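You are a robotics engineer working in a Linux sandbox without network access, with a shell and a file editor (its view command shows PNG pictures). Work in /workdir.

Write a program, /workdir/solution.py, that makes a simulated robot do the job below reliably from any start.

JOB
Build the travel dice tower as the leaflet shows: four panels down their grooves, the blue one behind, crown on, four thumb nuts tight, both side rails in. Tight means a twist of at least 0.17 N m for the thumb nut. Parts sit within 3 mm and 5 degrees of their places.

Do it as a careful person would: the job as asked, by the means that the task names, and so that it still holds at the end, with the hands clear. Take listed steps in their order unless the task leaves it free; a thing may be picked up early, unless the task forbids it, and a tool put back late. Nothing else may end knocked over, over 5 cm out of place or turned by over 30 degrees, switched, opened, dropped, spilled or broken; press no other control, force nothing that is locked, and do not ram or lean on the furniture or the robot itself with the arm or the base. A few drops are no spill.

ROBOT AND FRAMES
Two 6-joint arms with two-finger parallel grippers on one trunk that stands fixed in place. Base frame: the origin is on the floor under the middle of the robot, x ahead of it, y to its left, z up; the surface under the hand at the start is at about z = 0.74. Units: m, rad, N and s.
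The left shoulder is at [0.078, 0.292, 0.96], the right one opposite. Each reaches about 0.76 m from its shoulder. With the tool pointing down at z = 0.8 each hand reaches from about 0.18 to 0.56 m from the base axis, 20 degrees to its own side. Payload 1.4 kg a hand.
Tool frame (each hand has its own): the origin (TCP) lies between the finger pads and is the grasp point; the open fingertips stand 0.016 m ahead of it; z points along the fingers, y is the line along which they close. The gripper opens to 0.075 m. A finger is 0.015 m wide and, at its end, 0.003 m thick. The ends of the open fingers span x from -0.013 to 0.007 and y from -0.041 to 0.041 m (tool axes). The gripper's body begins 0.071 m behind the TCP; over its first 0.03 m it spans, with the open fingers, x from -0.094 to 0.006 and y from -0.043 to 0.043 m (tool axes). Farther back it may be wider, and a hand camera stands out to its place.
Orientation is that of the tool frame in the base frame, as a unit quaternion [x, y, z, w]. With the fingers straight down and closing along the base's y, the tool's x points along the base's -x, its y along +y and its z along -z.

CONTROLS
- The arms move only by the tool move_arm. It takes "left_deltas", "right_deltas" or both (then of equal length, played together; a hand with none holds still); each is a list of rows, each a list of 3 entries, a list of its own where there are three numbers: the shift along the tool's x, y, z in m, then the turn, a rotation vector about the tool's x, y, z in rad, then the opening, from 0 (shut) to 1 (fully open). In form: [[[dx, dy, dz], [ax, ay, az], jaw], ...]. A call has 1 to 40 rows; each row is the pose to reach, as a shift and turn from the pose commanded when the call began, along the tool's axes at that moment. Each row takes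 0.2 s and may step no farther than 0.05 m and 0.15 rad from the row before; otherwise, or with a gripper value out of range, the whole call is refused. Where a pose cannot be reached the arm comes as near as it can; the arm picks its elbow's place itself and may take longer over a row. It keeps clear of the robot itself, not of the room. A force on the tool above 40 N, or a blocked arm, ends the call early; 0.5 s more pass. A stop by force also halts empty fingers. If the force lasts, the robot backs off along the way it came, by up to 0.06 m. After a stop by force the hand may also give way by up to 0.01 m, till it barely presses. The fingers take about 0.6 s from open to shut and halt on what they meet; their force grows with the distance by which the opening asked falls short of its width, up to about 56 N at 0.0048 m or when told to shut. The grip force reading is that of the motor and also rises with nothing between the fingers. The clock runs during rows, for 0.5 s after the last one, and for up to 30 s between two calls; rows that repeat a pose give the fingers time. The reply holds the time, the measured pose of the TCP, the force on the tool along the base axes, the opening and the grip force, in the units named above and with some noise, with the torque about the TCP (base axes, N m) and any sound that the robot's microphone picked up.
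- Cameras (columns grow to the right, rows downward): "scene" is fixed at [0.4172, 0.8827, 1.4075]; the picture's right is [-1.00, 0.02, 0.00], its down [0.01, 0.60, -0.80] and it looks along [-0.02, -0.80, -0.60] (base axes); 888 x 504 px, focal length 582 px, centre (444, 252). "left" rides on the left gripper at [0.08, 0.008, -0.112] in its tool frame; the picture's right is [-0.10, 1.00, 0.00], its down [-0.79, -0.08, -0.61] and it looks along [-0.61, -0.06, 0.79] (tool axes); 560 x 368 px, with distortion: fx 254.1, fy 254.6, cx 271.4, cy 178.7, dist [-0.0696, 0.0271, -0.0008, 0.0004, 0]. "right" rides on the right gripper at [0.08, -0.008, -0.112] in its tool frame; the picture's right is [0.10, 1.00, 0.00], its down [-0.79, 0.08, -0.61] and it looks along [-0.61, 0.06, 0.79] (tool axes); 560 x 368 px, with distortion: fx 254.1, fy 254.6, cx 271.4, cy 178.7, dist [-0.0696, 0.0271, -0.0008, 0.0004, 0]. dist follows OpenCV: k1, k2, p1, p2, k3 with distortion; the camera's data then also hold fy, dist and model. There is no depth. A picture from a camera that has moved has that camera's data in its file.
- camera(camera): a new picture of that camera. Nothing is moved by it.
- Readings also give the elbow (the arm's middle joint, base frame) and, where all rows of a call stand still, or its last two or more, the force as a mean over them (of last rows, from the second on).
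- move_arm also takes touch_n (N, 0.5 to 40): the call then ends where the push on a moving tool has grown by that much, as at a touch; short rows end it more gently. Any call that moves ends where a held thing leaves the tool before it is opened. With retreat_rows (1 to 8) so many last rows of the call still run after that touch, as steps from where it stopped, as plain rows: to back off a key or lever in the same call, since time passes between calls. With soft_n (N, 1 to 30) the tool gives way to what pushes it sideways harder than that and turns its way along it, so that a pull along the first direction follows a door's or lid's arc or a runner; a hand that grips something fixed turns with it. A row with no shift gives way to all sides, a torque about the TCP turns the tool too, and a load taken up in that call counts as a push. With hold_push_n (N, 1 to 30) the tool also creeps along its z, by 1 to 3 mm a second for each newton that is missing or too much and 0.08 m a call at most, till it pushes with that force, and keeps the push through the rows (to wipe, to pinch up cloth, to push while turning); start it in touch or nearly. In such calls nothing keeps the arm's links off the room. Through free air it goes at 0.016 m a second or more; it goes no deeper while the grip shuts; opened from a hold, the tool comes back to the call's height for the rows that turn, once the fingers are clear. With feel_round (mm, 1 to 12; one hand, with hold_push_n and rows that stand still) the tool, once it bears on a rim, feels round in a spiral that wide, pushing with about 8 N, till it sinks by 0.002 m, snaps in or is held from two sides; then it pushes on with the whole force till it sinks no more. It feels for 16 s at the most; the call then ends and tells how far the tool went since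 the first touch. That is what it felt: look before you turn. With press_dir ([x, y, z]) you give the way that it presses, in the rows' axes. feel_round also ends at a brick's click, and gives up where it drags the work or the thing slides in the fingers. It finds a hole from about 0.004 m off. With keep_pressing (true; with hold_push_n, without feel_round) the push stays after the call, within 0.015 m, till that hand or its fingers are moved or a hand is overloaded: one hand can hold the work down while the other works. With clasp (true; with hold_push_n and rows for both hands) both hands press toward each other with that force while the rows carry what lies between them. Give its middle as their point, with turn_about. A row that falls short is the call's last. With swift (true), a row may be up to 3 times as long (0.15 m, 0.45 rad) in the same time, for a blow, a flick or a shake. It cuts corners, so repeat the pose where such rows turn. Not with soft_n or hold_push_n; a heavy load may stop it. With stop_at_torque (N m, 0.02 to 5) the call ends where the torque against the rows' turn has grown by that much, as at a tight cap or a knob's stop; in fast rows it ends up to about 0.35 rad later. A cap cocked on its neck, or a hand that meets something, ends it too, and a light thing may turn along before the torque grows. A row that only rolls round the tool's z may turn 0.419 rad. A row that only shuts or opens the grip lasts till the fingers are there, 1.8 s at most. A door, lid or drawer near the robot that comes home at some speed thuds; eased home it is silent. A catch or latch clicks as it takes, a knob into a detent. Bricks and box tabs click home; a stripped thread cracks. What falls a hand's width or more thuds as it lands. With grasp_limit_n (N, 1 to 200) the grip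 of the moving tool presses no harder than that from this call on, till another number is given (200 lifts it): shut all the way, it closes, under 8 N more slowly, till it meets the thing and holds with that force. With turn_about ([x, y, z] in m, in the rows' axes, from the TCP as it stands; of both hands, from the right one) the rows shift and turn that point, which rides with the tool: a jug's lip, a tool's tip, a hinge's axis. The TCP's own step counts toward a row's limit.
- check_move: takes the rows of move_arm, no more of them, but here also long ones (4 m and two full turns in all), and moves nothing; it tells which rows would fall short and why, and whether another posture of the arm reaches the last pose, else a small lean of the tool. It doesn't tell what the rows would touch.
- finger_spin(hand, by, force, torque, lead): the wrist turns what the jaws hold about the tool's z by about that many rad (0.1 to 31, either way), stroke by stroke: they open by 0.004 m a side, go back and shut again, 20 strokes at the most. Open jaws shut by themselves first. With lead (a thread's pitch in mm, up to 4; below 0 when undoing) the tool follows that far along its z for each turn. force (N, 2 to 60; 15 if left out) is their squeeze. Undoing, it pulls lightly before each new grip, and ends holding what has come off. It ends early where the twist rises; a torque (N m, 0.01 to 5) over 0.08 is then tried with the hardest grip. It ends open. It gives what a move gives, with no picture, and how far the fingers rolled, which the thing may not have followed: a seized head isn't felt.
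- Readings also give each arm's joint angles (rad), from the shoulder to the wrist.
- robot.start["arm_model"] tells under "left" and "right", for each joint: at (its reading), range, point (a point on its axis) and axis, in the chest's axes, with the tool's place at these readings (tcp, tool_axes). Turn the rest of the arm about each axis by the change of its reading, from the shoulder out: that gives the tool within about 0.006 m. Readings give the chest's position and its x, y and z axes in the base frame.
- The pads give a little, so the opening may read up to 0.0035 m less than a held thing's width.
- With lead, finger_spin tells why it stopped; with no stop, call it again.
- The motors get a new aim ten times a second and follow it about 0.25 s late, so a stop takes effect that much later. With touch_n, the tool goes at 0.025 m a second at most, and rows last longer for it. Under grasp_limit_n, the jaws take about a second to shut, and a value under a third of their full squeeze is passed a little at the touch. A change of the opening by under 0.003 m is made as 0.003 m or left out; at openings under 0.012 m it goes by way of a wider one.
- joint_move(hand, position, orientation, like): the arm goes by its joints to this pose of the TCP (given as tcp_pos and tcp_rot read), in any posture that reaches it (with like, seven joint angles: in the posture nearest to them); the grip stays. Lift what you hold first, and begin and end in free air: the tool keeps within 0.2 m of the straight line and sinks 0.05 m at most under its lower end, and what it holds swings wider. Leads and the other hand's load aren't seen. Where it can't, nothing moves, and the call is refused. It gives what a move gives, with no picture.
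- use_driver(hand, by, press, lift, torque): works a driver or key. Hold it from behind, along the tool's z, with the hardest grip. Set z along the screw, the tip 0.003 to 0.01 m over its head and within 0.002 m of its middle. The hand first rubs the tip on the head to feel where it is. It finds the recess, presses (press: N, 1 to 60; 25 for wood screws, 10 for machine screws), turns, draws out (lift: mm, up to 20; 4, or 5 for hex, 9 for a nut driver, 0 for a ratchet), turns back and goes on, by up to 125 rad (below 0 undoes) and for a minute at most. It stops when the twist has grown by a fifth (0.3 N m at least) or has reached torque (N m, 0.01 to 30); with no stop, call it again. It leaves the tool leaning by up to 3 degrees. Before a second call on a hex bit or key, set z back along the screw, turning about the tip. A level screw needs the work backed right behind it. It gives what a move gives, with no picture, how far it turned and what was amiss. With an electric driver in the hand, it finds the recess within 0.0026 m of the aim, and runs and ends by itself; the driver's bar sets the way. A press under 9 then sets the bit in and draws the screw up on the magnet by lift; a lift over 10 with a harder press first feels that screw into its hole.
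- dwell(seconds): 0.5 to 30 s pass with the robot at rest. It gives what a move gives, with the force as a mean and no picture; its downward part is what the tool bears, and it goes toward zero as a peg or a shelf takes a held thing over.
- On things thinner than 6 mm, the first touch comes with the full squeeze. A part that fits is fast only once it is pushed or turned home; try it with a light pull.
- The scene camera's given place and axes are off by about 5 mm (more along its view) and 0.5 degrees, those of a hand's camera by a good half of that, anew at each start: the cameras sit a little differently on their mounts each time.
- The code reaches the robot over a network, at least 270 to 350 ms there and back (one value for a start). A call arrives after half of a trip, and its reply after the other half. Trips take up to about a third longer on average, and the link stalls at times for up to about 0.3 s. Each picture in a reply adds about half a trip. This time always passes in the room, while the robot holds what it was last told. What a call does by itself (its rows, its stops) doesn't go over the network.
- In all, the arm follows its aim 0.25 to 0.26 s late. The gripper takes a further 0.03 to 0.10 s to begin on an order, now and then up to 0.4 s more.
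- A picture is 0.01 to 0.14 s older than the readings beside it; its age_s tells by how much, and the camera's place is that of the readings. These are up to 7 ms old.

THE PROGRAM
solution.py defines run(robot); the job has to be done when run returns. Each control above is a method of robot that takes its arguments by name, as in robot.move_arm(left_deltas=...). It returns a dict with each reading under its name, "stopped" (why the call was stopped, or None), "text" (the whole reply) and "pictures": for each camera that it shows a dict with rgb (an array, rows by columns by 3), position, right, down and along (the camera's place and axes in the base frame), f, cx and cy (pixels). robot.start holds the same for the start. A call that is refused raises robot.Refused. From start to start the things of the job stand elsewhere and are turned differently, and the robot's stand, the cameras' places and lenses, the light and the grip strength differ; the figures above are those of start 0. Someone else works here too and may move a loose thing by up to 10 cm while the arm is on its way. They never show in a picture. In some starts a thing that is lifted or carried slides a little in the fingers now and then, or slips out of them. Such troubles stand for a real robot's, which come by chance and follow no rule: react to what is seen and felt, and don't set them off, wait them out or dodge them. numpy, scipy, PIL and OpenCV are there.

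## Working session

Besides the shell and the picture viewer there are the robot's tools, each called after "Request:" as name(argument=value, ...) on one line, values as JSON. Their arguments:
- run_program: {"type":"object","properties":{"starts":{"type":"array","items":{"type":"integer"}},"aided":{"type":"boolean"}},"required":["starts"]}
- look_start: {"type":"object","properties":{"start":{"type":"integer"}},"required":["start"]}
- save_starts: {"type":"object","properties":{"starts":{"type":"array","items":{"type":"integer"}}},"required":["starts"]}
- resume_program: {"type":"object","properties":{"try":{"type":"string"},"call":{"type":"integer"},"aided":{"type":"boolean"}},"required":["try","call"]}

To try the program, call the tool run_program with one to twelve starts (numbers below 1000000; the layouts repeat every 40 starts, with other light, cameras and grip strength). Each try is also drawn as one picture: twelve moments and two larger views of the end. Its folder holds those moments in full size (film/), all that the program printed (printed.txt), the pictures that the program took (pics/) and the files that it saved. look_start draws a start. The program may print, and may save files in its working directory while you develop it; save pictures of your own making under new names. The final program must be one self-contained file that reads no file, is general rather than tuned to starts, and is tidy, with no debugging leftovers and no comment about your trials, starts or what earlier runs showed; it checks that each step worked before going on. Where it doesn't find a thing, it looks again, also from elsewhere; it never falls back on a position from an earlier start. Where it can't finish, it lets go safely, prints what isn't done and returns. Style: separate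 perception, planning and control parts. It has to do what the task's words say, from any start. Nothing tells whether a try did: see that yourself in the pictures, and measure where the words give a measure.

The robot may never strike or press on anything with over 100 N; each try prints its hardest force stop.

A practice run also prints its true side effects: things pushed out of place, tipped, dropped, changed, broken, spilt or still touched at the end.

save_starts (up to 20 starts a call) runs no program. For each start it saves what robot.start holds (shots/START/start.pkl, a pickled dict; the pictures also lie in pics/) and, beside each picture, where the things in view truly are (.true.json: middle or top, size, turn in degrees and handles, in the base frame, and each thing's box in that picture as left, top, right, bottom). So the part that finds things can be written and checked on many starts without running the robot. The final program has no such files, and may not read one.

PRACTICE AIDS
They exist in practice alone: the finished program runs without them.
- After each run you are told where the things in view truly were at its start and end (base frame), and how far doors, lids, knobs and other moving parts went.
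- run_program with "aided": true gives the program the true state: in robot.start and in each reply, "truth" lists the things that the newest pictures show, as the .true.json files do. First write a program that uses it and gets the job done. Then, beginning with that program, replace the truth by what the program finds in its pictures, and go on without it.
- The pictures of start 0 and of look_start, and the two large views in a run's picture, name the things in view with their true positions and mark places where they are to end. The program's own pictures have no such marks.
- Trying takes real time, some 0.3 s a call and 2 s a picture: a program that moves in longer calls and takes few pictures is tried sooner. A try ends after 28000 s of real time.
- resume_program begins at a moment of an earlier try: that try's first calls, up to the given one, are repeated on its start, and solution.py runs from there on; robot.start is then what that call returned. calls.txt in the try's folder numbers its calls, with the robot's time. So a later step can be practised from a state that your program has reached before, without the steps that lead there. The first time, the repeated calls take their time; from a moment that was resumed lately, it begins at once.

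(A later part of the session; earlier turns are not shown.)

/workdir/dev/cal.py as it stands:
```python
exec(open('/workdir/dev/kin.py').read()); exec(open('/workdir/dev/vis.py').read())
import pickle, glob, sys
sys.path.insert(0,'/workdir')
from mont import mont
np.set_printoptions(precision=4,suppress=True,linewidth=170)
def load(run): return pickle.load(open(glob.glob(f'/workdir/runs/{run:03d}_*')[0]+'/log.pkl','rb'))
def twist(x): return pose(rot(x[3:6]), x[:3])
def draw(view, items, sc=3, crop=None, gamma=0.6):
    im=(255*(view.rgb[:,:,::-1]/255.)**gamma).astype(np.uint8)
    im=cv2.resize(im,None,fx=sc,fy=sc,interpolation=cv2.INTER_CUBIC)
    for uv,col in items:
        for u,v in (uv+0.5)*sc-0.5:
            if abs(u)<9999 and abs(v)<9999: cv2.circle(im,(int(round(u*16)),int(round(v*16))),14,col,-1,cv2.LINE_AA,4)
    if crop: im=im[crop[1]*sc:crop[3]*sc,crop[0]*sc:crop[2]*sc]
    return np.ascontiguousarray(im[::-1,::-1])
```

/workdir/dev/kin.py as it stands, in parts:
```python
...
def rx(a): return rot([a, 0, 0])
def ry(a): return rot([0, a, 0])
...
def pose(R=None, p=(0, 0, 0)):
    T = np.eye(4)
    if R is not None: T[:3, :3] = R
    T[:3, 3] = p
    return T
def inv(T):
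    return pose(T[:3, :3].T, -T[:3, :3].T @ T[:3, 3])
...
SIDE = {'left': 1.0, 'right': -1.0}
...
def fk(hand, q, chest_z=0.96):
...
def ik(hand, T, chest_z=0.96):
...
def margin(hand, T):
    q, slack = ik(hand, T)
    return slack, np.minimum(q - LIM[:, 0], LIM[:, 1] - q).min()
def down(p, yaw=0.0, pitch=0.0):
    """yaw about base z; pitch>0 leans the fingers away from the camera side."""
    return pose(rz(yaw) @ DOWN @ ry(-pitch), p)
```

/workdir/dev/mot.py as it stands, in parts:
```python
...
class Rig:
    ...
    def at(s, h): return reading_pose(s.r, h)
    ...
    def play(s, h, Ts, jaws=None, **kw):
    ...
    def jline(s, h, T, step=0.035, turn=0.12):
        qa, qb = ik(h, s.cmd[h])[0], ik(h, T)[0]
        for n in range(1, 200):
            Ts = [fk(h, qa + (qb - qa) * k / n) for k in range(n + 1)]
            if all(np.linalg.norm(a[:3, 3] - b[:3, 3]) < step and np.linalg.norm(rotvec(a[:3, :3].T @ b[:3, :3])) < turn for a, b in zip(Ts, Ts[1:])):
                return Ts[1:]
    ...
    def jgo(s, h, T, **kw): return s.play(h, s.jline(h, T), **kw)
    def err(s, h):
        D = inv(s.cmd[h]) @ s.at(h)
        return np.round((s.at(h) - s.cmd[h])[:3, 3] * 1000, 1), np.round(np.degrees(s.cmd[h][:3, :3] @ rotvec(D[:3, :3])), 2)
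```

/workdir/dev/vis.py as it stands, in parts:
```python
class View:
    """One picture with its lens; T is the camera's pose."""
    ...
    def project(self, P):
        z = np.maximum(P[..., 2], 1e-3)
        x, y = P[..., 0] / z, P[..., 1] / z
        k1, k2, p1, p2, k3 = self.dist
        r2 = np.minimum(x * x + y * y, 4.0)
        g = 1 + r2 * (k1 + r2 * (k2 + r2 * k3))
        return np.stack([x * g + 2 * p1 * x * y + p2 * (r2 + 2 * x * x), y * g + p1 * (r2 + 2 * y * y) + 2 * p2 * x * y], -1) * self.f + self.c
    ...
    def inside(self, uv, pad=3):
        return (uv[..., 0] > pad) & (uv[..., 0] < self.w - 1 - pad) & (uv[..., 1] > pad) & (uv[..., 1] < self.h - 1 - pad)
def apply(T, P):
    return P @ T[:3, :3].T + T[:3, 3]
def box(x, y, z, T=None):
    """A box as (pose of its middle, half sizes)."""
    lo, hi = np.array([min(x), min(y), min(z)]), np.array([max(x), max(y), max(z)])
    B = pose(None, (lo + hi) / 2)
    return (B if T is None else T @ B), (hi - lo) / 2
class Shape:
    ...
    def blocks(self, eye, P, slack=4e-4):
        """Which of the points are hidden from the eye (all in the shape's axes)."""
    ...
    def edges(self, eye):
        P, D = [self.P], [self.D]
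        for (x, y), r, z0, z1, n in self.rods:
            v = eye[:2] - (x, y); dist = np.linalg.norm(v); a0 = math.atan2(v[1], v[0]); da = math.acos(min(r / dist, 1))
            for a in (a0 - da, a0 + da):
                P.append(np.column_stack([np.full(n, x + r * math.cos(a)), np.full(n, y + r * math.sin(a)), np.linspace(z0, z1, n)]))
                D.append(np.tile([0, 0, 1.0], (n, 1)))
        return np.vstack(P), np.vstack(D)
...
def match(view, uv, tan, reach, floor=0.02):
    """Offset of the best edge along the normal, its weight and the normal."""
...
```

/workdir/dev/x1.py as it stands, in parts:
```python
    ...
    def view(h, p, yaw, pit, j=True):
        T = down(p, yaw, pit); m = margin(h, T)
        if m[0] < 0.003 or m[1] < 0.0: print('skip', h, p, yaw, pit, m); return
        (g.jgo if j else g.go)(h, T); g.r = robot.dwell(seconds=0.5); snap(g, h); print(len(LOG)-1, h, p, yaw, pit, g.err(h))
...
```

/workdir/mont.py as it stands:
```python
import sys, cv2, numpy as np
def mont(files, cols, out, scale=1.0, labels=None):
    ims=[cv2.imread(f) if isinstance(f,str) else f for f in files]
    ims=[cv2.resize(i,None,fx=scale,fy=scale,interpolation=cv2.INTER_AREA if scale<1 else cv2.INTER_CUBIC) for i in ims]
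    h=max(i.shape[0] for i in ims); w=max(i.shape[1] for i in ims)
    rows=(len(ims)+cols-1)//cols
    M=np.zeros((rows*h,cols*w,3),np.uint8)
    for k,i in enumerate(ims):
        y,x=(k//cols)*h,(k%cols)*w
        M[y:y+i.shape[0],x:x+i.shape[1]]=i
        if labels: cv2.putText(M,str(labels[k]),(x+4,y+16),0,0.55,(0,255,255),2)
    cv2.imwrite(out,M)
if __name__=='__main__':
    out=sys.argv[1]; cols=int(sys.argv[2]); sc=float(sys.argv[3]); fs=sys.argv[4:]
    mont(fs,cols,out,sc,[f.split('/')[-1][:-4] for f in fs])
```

View /workdir/v/m.png

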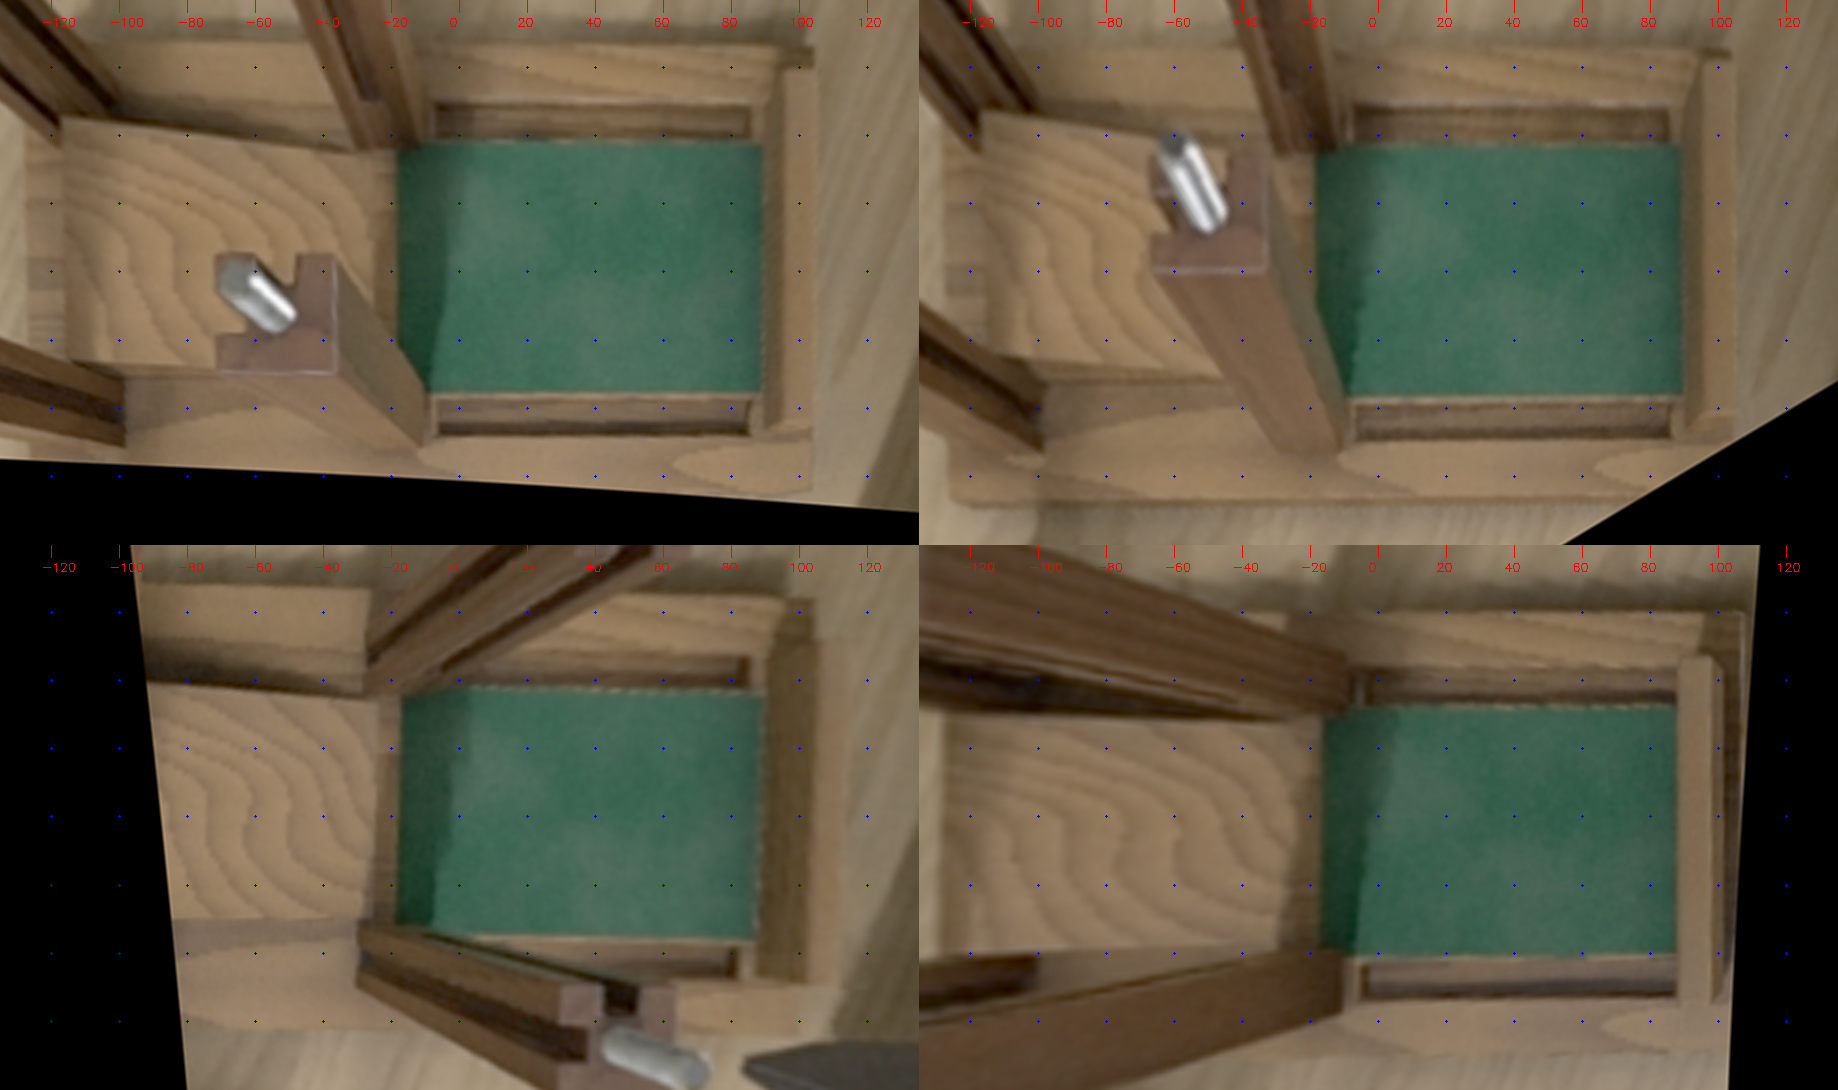

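```bash
cd /workdir && cat >> dev/cal.py <<'E'
from scipy.optimize import least_squares
def gripper_boxes(opening):
    out=[box((-0.094,0.012),(-0.065,0.065),(-0.11,-0.062))]
    for s in (-1,1):
        y=s*opening/2
        for z0,z1,x0,t in ((-0.005,0.02,-0.018,0.008),(-0.025,-0.005,-0.03,0.014),(-0.045,-0.025,-0.055,0.022),(-0.065,-0.045,-0.095,0.03)):
            out.append(box((x0,0.01),(y-s*0.003,y+s*t),(z0,z1)))
    return out
def tool_in_cam(e):
    return inv(View(e['pic']).T)@pose(Rotation.from_quat(e['r'][e['cam']+'_tcp_rot']).as_matrix(), e['r'][e['cam']+'_tcp_pos'])
def hand_shape(opening):
    return Shape([],hidden=gripper_boxes(opening),lines=[((0,0,0),(0,0,0.001))])
def visible(view, shape, C, others=()):
    eye=inv(C)[:3,3]
    P,D=shape.edges(eye)
    Pc=apply(C,P); uv=view.project(Pc)
    ok=view.inside(uv)&(Pc[:,2]>0.02)
    if not shape.clear: ok[ok]=~shape.blocks(eye,P[ok])
    for s,Co in others:
        Ci=inv(Co); ok[ok]=~s.blocks(Ci[:3,3],apply(Ci,Pc[ok]))
    tan=view.project(apply(C,P+1e-3*D))-uv; n=np.linalg.norm(tan,axis=1)
    ok&=n>0.15
    return np.flatnonzero(ok),uv[ok],tan[ok]/n[ok,None]
def bundle(make,p,free,views,Cs,occ,reaches,verbose=True):
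    p=dict(p); Cs=list(Cs)
    for reach,fixed in reaches:
        fr=[] if fixed else free
        S=make(p,None); 
        Sd=[make({**p,k:p[k]+1e-5},S) for k in fr]
        n=len(fr); N=n+6*len(views); data=[]
        for j,(v,C) in enumerate(zip(views,Cs)):
            i,uv,tan=visible(v,S,C,occ[j]); off,w,nrm=match(v,uv,tan,reach)
            eye=inv(C)[:3,3]; P=S.edges(eye)[0][i]
            J=np.zeros((len(i),N))
            for k,s in enumerate(Sd): J[:,k]=((v.project(apply(C,s.edges(eye)[0][i]))-uv)*nrm).sum(1)/1e-5
            for k in range(6): J[:,n+6*j+k]=((v.project(apply(C@twist(np.eye(6)[k]*1e-5),P))-uv)*nrm).sum(1)/1e-5
            data.append((J,off,w))
        J,off,w=(np.concatenate(a) for a in zip(*data))
        x=np.zeros(N)
        for it in range(8):
            r=off-J@x; W=w/(1+(r/(0.15*reach+0.1))**2)**2
            H=J.T@(J*W[:,None])+np.diag(np.r_[np.full(n,1e6),np.tile([1e3]*3+[10]*3,len(views))])
            x=np.linalg.solve(H,J.T@(W*off))
        for k,name in enumerate(fr): p[name]+=x[k]
        Cs=[C@twist(x[n+6*j:n+6*j+6]) for j,C in enumerate(Cs)]
    sd=np.sqrt(np.diag(np.linalg.inv(H)))*0.3
    if verbose: print('rms',np.sqrt((W*r*r).sum()/W.sum()).round(3),'inl',((abs(r)<0.7)&(w>0)).mean().round(2),' '.join('%s=%.2f(%.2f)'%(k,p[k]*1000,sd[i]*1000) for i,k in enumerate(fr)))
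    return p,Cs
def overlay(v,S,C,occ=(),reach=2):
    i,uv,tan=visible(v,S,C,occ); off,w,nrm=match(v,uv,tan,reach); g=(abs(off)<0.7)&(w>0)
    return [(uv[g],(0,255,0)),(uv[~g],(0,0,255))]
def make_frame(p,keep):
    globals().update({'_'+k:v for k,v in p.items()})
    B=[box((-_bx,_bx),(-_by,_by),(0,_hb-_sd))]
    top=(_hb-_sd,_hb)
    B+=[box((-_bx,_s0),(-_by,_by),top),box((_s1,_bx),(-_by,_by),top),box((_s0,_s1),(-_t0,_t0),top)]
    B+=[box((_s0,_s1),(s*_t1,s*_by),top) for s in(-1,1)]
    B.append(box((_e0,_e1),(-_ey,_ey),(_hb,_eh)))
    rods=[];rings=[]
    for sx in(-1,1):
        for sy in(-1,1):
            X=lambda a,b:(_xc+sx*(_a+a),_xc+sx*(_a+b)); Y=lambda a,b:(sy*(_a+a),sy*(_a+b)); Z=(_hb,_ht)
            B+=[box(X(-_gb,_wo),Y(-_gb,_wo),Z),box(X(-_wi,-_gb),Y(_go,_wo),Z),box(X(_go,_wo),Y(-_wi,-_gb),Z),box(X(-_wi,-_gi),Y(-_wi,-_gi),Z)]
            if sx>0: B.append(box(X(-_gi,_go),Y(-_wi,-_gb),(_hb,_hy)))
            rods.append(((_xc+sx*_a,sy*_a),_rs,_ht+0.002,0.171,6)); rings.append(((_xc+sx*_a,sy*_a,_hs),_rt,10))
    ang=math.atan2(_rz1-_rz0,_r0-_r1); ln=math.hypot(_rz1-_rz0,_r0-_r1)
    B.append(box((-ln,0),(-_ry,_ry),(-0.004,0),pose(ry(ang),(_r0,0,_rz0))))
    z=_hf
    lines=[((_f0,-_fy,z),(_f0,_fy,z)),((_f0,-_fy,z),(_e0,-_fy,z)),((_f0,_fy,z),(_e0,_fy,z))]
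    return Shape(B,0.003,lines,rings,rods,keep=keep)
E
cat > dev/t.py <<'E'
exec(open('/workdir/dev/cal.py').read())
L=load(5); C0=pickle.load(open('/workdir/dev/C0.pkl','rb'))
p=dict(bx=.12,by=.068,hb=.023,sd=.012,s0=.005,s1=.102,t0=.038,t1=.05,e0=.104,e1=.114,ey=.052,eh=.043,xc=-.054,a=.0465,gb=.004,wo=.01,wi=.01,go=.0035,gi=.0035,ht=.154,hy=.055,rs=.003,rt=.0024,hs=.174,r0=-.013,r1=-.092,rz0=.027,rz1=.06,ry=.034,hf=.024,f0=-.007,fy=.037)
idx=list(C0); V=[View(L[i]['pic']) for i in idx]
Cs=[]
for i in idx:
    E=inv(C0[i]); E[:3,3]=(E[:3,3]-[-0.0115,0,0.174])*1.03+[0,0,0.174]; Cs.append(inv(E))
occ=[[(hand_shape(0.075),tool_in_cam(L[i]))] for i in idx]
free=[k for k in p if k not in('bx','hs')]
p,Cs=bundle(make_frame,p,free,V,Cs,occ,[(4,1),(4,0),(4,0),(3,0),(3,0),(3,0),(2,0),(2,0),(2,0)])
pickle.dump((p,idx,Cs),open('/workdir/dev/F1.pkl','wb'))
S=make_frame(p,None)
mont([draw(V[k],overlay(V[k],S,Cs[k],occ[k]),3,(130,0,450,270)) for k in (0,2,4,6)],2,'/workdir/v/m.png')
E
time python3 dev/t.py
```

```text
rms 0.208 inl 0.77 by=68.28(0.03) hb=17.93(0.08) sd=5.16(0.11) s0=4.52(0.06) s1=101.97(0.09) t0=38.63(0.03) t1=50.88(0.03) e0=105.79(0.06) e1=114.14(0.06) ey=49.99(0.07) eh=41.34(0.10) xc=-54.48(0.04) a=45.11(0.03) gb=5.09(0.04) wo=9.86(0.02) wi=9.60(0.02) go=3.08(0.02) gi=2.95(0.02) ht=154.71(0.06) hy=52.87(0.21) rs=3.05(0.02) rt=1.60(0.03) r0=-14.15(0.06) r1=-94.50(0.07) rz0=20.57(0.12) rz1=48.06(0.11) ry=33.32(0.03) hf=21.05(0.10) f0=-6.77(0.05) fy=38.13(0.03)
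real	0m6.999s
user	0m8.254s
sys	0m0.225s
```

View /workdir/v/m.png

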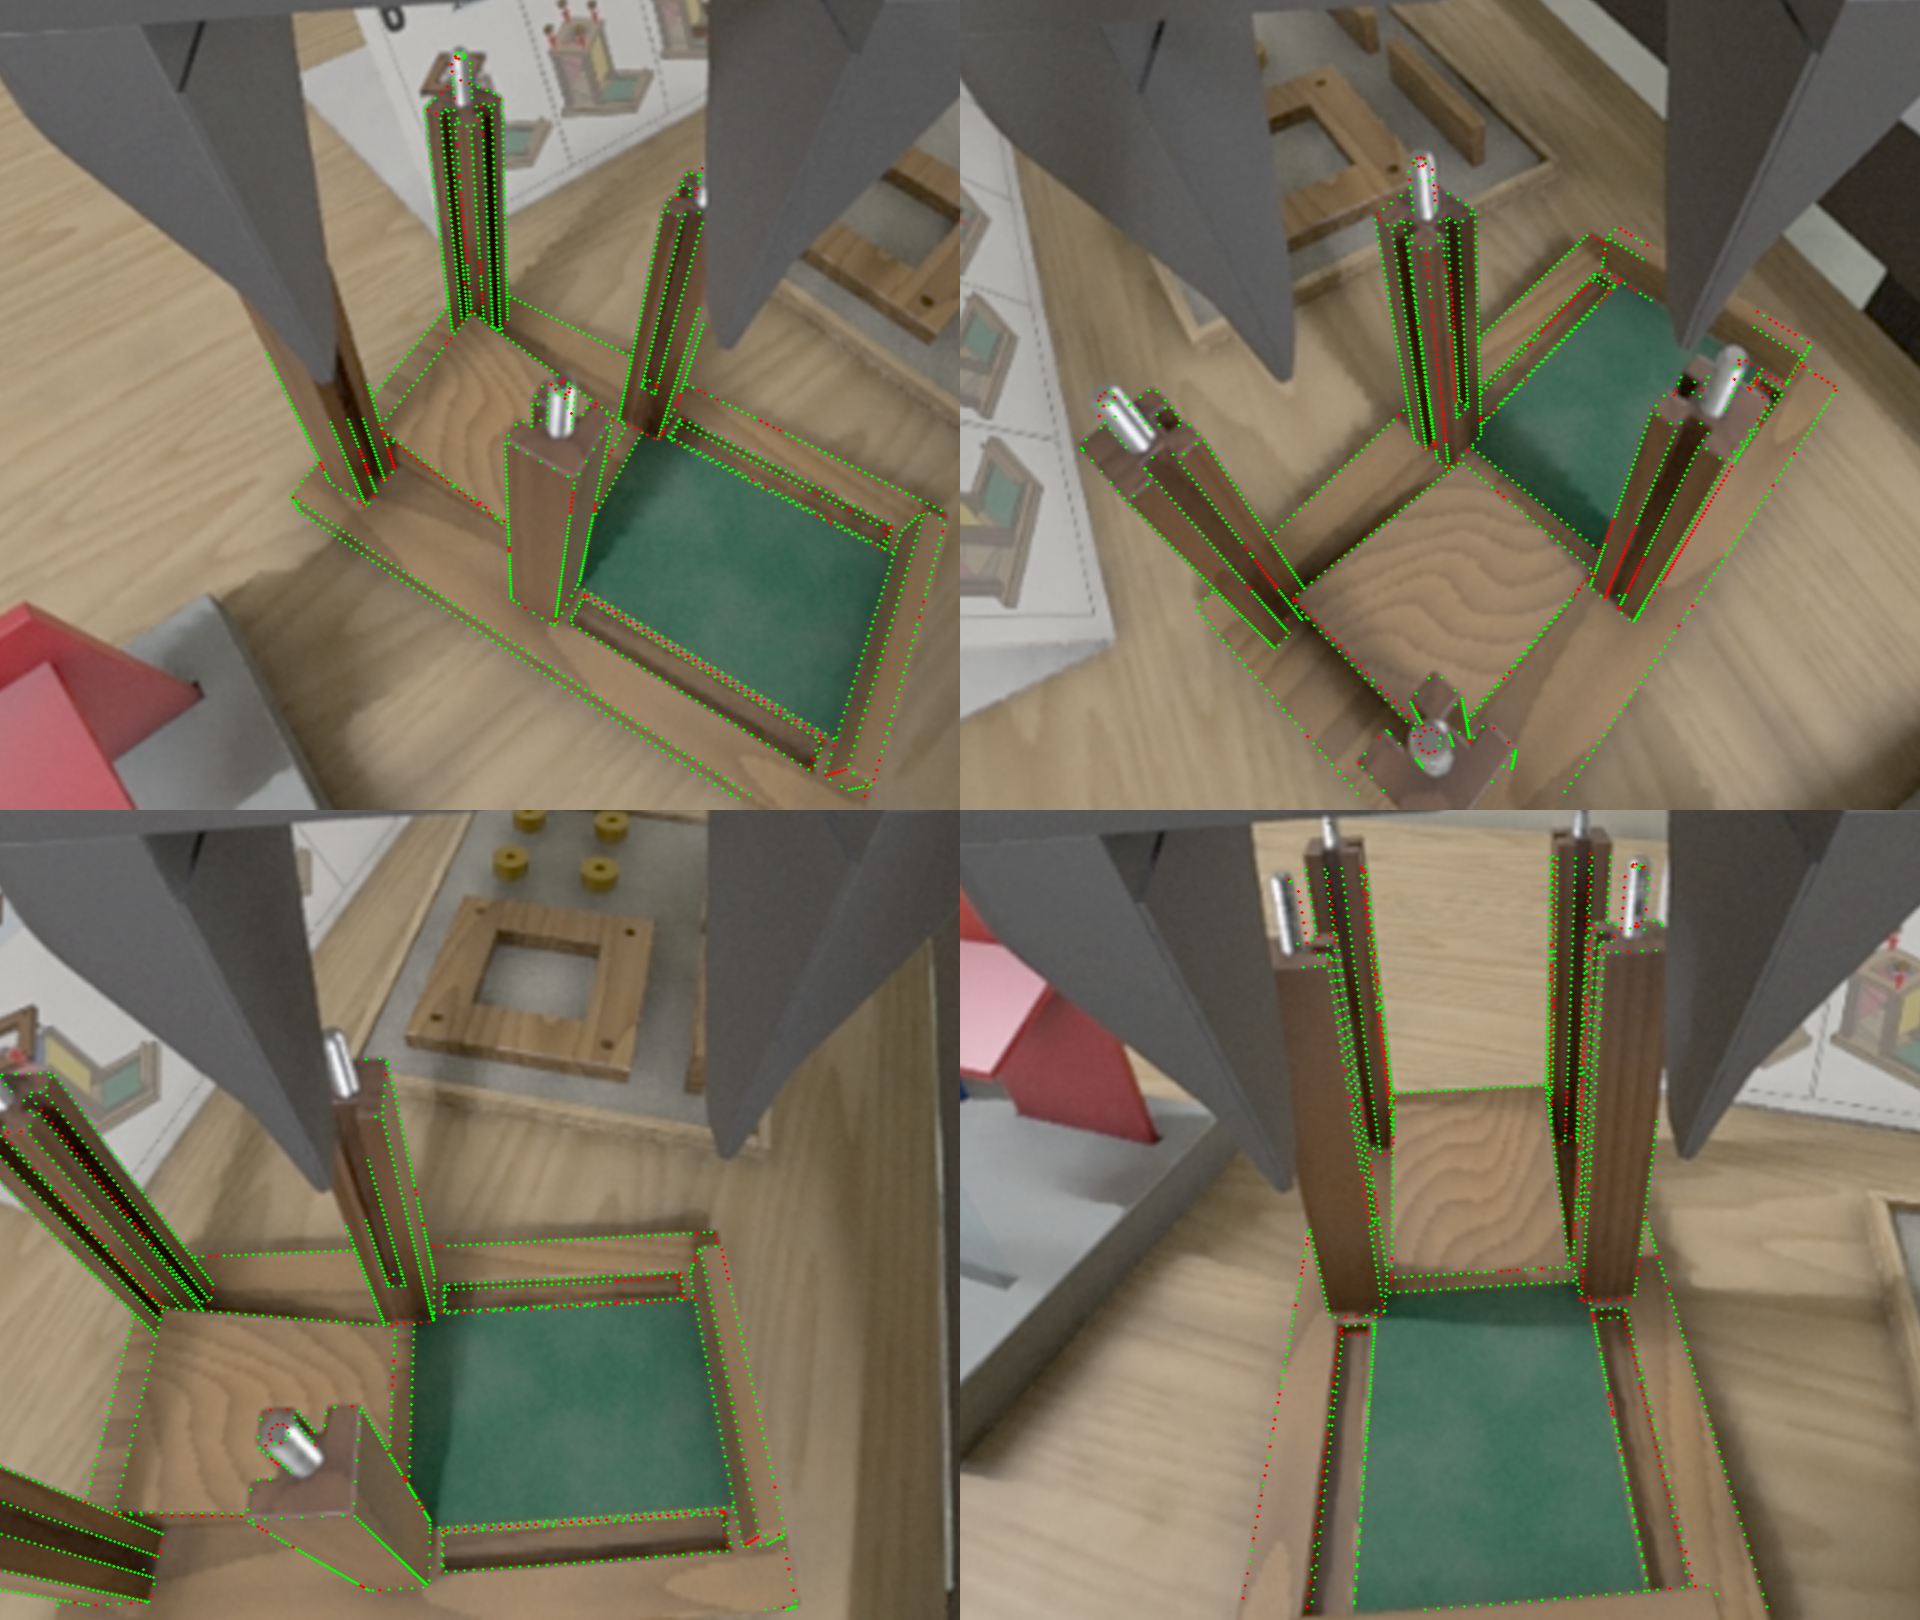

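```bash
cd /workdir
cat > dev/lg.py <<'E'
import os, pickle, time
LOG=[]
def snap(g, cam, tag=''):
    r = g.robot.camera(camera=cam)
    LOG.append(dict(cam=cam, tag=tag, pic=r['pictures'][cam], r={k:v for k,v in g.r.items() if k!='pictures'}, truth=r.get('truth'), cmd=dict(g.cmd)))
def dump(): pickle.dump(LOG, open('log.pkl','wb'))
E
cat > dev/x1.py <<'E'
def run(robot):
    g = Rig(robot)
    rng = np.random.default_rng(1)
    F = [t for t in robot.start['truth'] if t['name']=='tower frame'][0]
    c = np.array(F['centre'])
    def low(T): return min((T @ np.array([x, 0, z, 1]))[2] for x, z in ((0, 0.02), (-0.1, -0.06), (0.11, -0.1)))
    def camx(T): return min((T @ np.array([x, 0, z, 1]))[0] for x, z in ((0, 0.02), (-0.1, -0.06), (0.11, -0.1)))
    for h in SIDE:
        o = 'left' if h == 'right' else 'right'
        g.jgo(o, down([0.25, SIDE[o]*0.48, 1.0], 0, 0.2))
        n = 0
        while n < 22:
            p = c + rng.uniform([-0.2, -0.25, 0.1], [0.2, 0.25, 0.25])
            T = down(p, rng.uniform(-3.1, 3.1), rng.uniform(-0.5, 0.5)) @ pose(rx(rng.uniform(-0.5, 0.5)))
            m = margin(h, T)
            if m[0] < 0.01 or m[1] < 0.08 or low(T) < 0.94 or camx(T) < 0.18 or SIDE[h]*p[1] < -0.08: continue
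            v = (inv(T) @ np.r_[c, 1])[:3] - [0.08, 0, -0.112]
            if abs(np.arctan2(-v[0], v[2]) - 0.35) > 0.1 or abs(v[1] / v[2]) > 0.25: continue
            path = g.jline(h, T)
            if min(low(t) for t in path) < 0.935: continue
            g.play(h, path + [T]); snap(g, h, 'view'); n += 1
            print(n, g.err(h))
        # small joint steps
        T = down(c + [0, SIDE[h]*0.06, 0.12], -SIDE[h]*0.9, 0.1)
        g.jgo(h, T)
        if h == 'left':
            q0 = ik(h, T)[0]
            for j in range(6):
                for d in (0.03, 0.02, 0.015, 0.01, 0.005, 0.0, -0.03, -0.02, -0.015, -0.01, -0.005, 0):
                    q = q0.copy(); q[j] += d
                    g.play(h, [fk(h, q)] * 2)
                    print('J', j, d, np.round((ik(h, g.at(h))[0] - q0) * 1000, 1), np.round((np.delete(g.r[h + '_joint angles'], 2) - q0) * 1000), g.r[h + '_force'])
                    if d in (0.03, 0.01, -0.03, -0.01): snap(g, h, 'j%d %g' % (j, d))
    dump()
E
cat dev/kin.py dev/mot.py dev/lg.py dev/x1.py > solution.py
```

```text
(no output)
```

Request:
run_program(starts=[18], aided=true)

```text
start 18: the program ran to its end; ended at 308 s after 188 calls; force stops 0; side effects: none; picture: runs/006_start18/film.png
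truly, at the start (base frame, m): tower frame middle [0.378, -0.038, 0.827], turned -141.0 degrees; short yellow panel middle [0.307, 0.282, 0.798], turned -83.0 degrees; clear panel middle [0.346, 0.17, 0.815], turned -83.0 degrees; blue panel middle [0.416, 0.296, 0.815], turned -83.0 degrees; tall red panel middle [0.405, 0.177, 0.814], turned -83.0 degrees; square crown middle [0.422, -0.273, 0.752], turned -90.0 degrees; side rail middle [0.33, -0.388, 0.761], turned -90.0 degrees; side rail middle [0.33, -0.262, 0.761], turned -90.0 degrees; thumb nut middle [0.461, -0.372, 0.753], turned -90.0 degrees; thumb nut middle [0.461, -0.428, 0.753], turned -90.0 degrees; thumb nut middle [0.403, -0.372, 0.753], turned -90.0 degrees; thumb nut middle [0.412, -0.445, 0.753], turned -29.0 degrees; fittings tray middle [0.4, -0.325, 0.746], turned -90.0 degrees; panel stand middle [0.369, 0.231, 0.753], turned -83.0 degrees; travel tower leaflet middle [0.701, -0.268, 0.873], turned -76.0 degrees
truly, at the end (base frame, m): tower frame middle [0.378, -0.038, 0.827], turned -141.0 degrees; short yellow panel middle [0.307, 0.282, 0.798], turned -83.0 degrees; clear panel middle [0.346, 0.17, 0.815], turned -83.0 degrees; blue panel middle [0.416, 0.296, 0.815], turned -83.0 degrees; tall red panel middle [0.405, 0.177, 0.814], turned -83.0 degrees; square crown middle [0.422, -0.273, 0.752], turned -90.0 degrees; side rail middle [0.33, -0.388, 0.761], turned -90.0 degrees; side rail middle [0.33, -0.262, 0.761], turned -90.0 degrees; thumb nut middle [0.461, -0.372, 0.753], turned -90.0 degrees; thumb nut middle [0.403, -0.372, 0.753], turned -90.0 degrees; fittings tray middle [0.4, -0.325, 0.746], turned -90.0 degrees; panel stand middle [0.369, 0.231, 0.753], turned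 -83.0 degrees; travel tower leaflet middle [0.701, -0.268, 0.873], turned -76.0 degrees; red t-shirt middle [0.594, 0.526, 0.79], its own corners (two of the hem, then the upper outer ends) [[0.551, 0.428, 0.746], [0.569, 0.46, 0.745], [0.634, 0.43, 0.774], [0.619, 0.43, 0.748]], the middle of its top edge [0.616, 0.584, 0.823], 12% lying open; washing basket middle [0.6, 0.53, 0.782], turned 180.0 degrees
.  -1.] [-0.4, -0.5, 0.4]
J 4 0 [ 0.9 -3.5  3.5 -0.1 -0.5 -0.4] [ 1. -3.  3.  1. -1.  1.] [0.7, 0.2, 0.1]
J 5 0.03 [ 0.  -2.1  2.   1.1 -1.5 30.1] [ 1. -3.  3.  1. -1. 29.] [-0.3, 0.1, -0.5]
J 5 0.02 [-1.  -2.2 -0.3  1.7 -1.5 20.1] [ 1. -3.  1.  1. -1. 20.] [1.4, -0.7, -0.7]
J 5 0.015 [-1.  -2.3  0.2  1.3 -1.5 20.1] [ 1. -3.  1.  1. -1. 20.] [0.2, -0.6, 0.3]
J 5 0.01 [ 0.3 -2.7  4.5 -2.   0.3 15.1] [ 1. -3.  4. -3. -1. 15.] [0.9, 0.0, 0.1]
J 5 0.005 [-0.5 -3.5  5.4 -2.7 -2.1  7.3] [ 1. -3.  4. -1. -1.  8.] [0.6, 0.0, 0.3]
J 5 0.0 [-0.7 -3.5  5.5 -2.6 -2.3  2.5] [-1. -3.  4. -1. -1.  2.] [-0.8, 0.2, -0.3]
J 5 -0.03 [ -0.8   0.1  -5.1   8.    1.6 -24.6] [ -1.   1.  -6.   8.   1. -25.] [-4.1, 3.0, -1.2]
J 5 -0.02 [  0.3   1.7  -5.2   4.1   0.5 -18.9] [  1.   1.  -4.   4.   1. -18.] [0.3, -0.8, 1.1]
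J 5 -0.015 [  0.3   0.9  -3.9   3.5   0.5 -19. ] [  1.   1.  -4.   4.   1. -18.] [1.2, -0.5, -0.3]
J 5 -0.01 [ -0.2   1.9  -3.1   1.8   0.7 -15. ] [  1.   1.  -3.   1.   1. -13.] [0.5, -1.1, 0.0]
J 5 -0.005 [-0.2  1.6 -2.6  1.5  1.  -8.7] [ 1.  1. -3.  1.  1. -8.] [0.3, -0.5, -0.1]
J 5 0 [-0.3  1.8 -3.   1.7  1.2 -3.5] [ 1.  1. -3.  1.  1. -5.] [-0.2, -0.3, -0.6]
1 (array([ 0.6, -0.8, -1.2]), array([ 0.08,  0.11, -0.33]))
2 (array([-0.2, -0.1,  1.7]), array([-0.33, -0.48,  0.47]))
3 (array([-0.1,  0.3,  0.9]), array([-0.03,  0.18, -0.31]))
4 (array([-1.2,  0.9,  1.1]), array([-0.07, -0.14,  0.26]))
5 (array([-0.3, -1.4, -1.1]), array([-0.37,  0.16,  0.06]))
6 (array([0.7, 0. , 1.4]), array([ 0.21, -0.23, -0.1 ]))
7 (array([ 0.2, -1. ,  0.6]), array([-0.11, -0.12,  0.13]))
8 (array([ 0.3, -1.1, -0.4]), array([-0.27,  0.19, -0.24]))
9 (array([ 0.2, -1.3,  1.5]), array([ 0.05, -0.3 , -0.26]))
10 (array([ 0.3, -0.3, -0.6]), array([-0.08,  0.34, -0.04]))
11 (array([-1.3,  0.1, -0.8]), array([-0.22, -0.24,  0.41]))
12 (array([-0.2, -0.8, -0. ]), array([ 0.21,  0.01, -0.11]))
13 (array([ 0.3,  0.2, -1. ]), array([-0.21, -0.04,  0.28]))
14 (array([-0.7,  0.9, -1. ]), array([-0.19,  0.23,  0.26]))
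15 (array([-0.1, -0.6,  0.5]), array([-0.26, -0.31, -0.26]))
16 (array([-0.4, -1.3, -0.7]), array([-0.12,  0.47, -0.19]))
17 (array([-1.2,  0.2, -0.4]), array([-0.19, -0.06,  0.17]))
18 (array([ 0.6,  0.6, -0.1]), array([-0.18, -0.02,  0.16]))
19 (array([-1.1,  0.3, -0.9]), array([ 0.01, -0.03,  0.26]))
20 (array([1.2, 0. , 2. ]), array([-0.18, -0.9 ,  0.46]))
21 (array([ 0.5, -0.2,  0.8]), array([ 0.2 ,  0.01, -0.27]))
22 (array([ 0.1,  0.4, -1.4]), array([-0.37,  0.15,  0.3 ]))
```

```bash
cd /workdir; grep '^J' runs/006_start18/printed.txt | head -60 | awk '{print}' | sed 's/  */ /g' | cut -d']' -f1
```

```text
J 0 0.03 [28.2 -6.5 12.4 -9. 6. 1.5
J 0 0.02 [21.4 -1.8 0.8 3.2 1.9 0.3
J 0 0.015 [17.7 -2. -1. 3.2 2.4 2.8
J 0 0.01 [11.9 -3. 1.1 0.8 4.6 3.2
J 0 0.005 [ 6.9 -2.9 2.9 -1. 4.4 3.5
J 0 0.0 [ 2.1 0.3 -2.8 3.4 3.5 0.6
J 0 -0.03 [-27.6 -0. -0.7 0.5 4.6 2.1
J 0 -0.02 [-22. 0. -0. -0.3 4.8 0.6
J 0 -0.015 [-16.3 -1. 0.8 -0.7 3.3 4.6
J 0 -0.01 [-12.1 -1.5 1.8 -1.2 3.4 1.6
J 0 -0.005 [-6.5 -0.1 -1. 0.2 3.6 0.9
J 0 0 [-1.3 -1.9 2.9 -1.9 4. 3.5
J 1 0.03 [-0.4 22.4 3.9 -0.6 2.6 2.4
J 1 0.02 [-1.9 20.8 3.8 -2. -0.7 3.7
J 1 0.015 [ 0. 14.2 8.7 -4.2 0.4 3. 
J 1 0.01 [-1.9 14.3 0.3 1.8 -1.1 2. 
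J 1 0.005 [-1. 9.9 -2.7 3.3 0.6 2. 
J 1 0.0 [-4.1 3.9 1. 1.3 -0.3 1.7
J 1 -0.03 [ -2. -29.1 5.4 -3.6 -1.1 0.6
J 1 -0.02 [ -1.1 -25.9 0.7 0.9 2.3 1.3
J 1 -0.015 [ -0.4 -23.8 2.3 -1.6 -0.1 2.1
J 1 -0.01 [ -0.2 -13.5 -1.5 0.3 -0.3 3.1
J 1 -0.005 [-0.1 -6.2 -6.5 6.2 -0.6 3.2
J 1 0 [-0.6 -3.5 -2. 1. -1.2 2.7
J 2 0.03 [ 1.6 -1.4 34.1 -0.7 2.9 2.6
J 2 0.02 [ 1.1 0.5 21.3 -1.9 4.3 2.1
J 2 0.015 [0.6 1.7 8.1 5.7 3.4 1.7
J 2 0.01 [-0.7 3.6 6. 5.3 1.5 2.3
J 2 0.005 [ 0.7 -3.2 17.2 -6.8 3.8 3.6
J 2 0.0 [ 1.1 -1.7 2.3 -4. 2.7 2.3
J 2 -0.03 [ 0.5 0.9 -33.7 2.7 4.1 2.8
J 2 -0.02 [ 0.9 2.7 -26.6 4. 3.2 1.4
J 2 -0.015 [ -0.1 3.3 -15.7 -1.2 3.5 3. 
J 2 -0.01 [ 0.6 2.4 -6.8 -1. 3.3 3.7
J 2 -0.005 [ 0.8 0.4 -1.9 -4. 3.2 1.2
J 2 0 [-0.5 -1.9 3.4 -3.6 0.2 2.6
J 3 0.03 [ 0. -2.6 7.5 24.1 -0.4 3. 
J 3 0.02 [-0.1 -1.9 3.4 19.2 -0.1 2.9
J 3 0.015 [ 0.3 -2.5 -2. 20.9 -1. 1.6
J 3 0.01 [ 0.9 2.7 -10.4 18.8 2.6 2. 
J 3 0.005 [-0.8 -1.4 1. 4.1 -1.5 2.4
J 3 0.0 [-1.1 -0.3 -2. 6. -1.6 2.1
J 3 -0.03 [ 0.2 3.8 -11.2 -17. 2.3 0.7
J 3 -0.02 [ -1.6 3.4 -2.3 -14.8 3.3 0.6
J 3 -0.015 [ 0.9 2.9 -3.1 -13.5 3.5 1.3
J 3 -0.01 [ 0.6 0.8 -2. -7.2 -0.1 1.2
J 3 -0.005 [ 0.4 -1.2 8.1 -10.8 0.7 1.7
J 3 0 [-0. -2. 9.3 -9.2 0.1 1.3
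J 4 0.03 [-0.4 1.2 3.1 -0.5 27.6 1.4
J 4 0.02 [-2.5 -1.4 5.7 -4.2 22.2 -0.4
J 4 0.015 [ 1.1 -0.2 0.6 1.6 21.9 0.5
J 4 0.01 [ 0.2 -2.1 4.7 -1.3 11.7 1. 
J 4 0.005 [ 0.2 -2.1 4.7 -1.3 11.7 1. 
J 4 0.0 [ 0.3 2.1 -4. 4.8 2.8 -1.2
J 4 -0.03 [ -0.3 0.8 -0.6 3.2 -24.5 -0.5
J 4 -0.02 [ 0.3 -1.2 8.6 -2.8 -20.6 -0.1
J 4 -0.015 [ -1.6 -3.7 11.8 -6. -22.1 -1.9
J 4 -0.01 [ 0.7 -2.6 2.3 1.2 -11.2 -0.1
J 4 -0.005 [ -0.7 -2.1 1.8 1.2 -11.3 -1.5
J 4 0 [ 0.9 -3.5 3.5 -0.1 -0.5 -0.4
```

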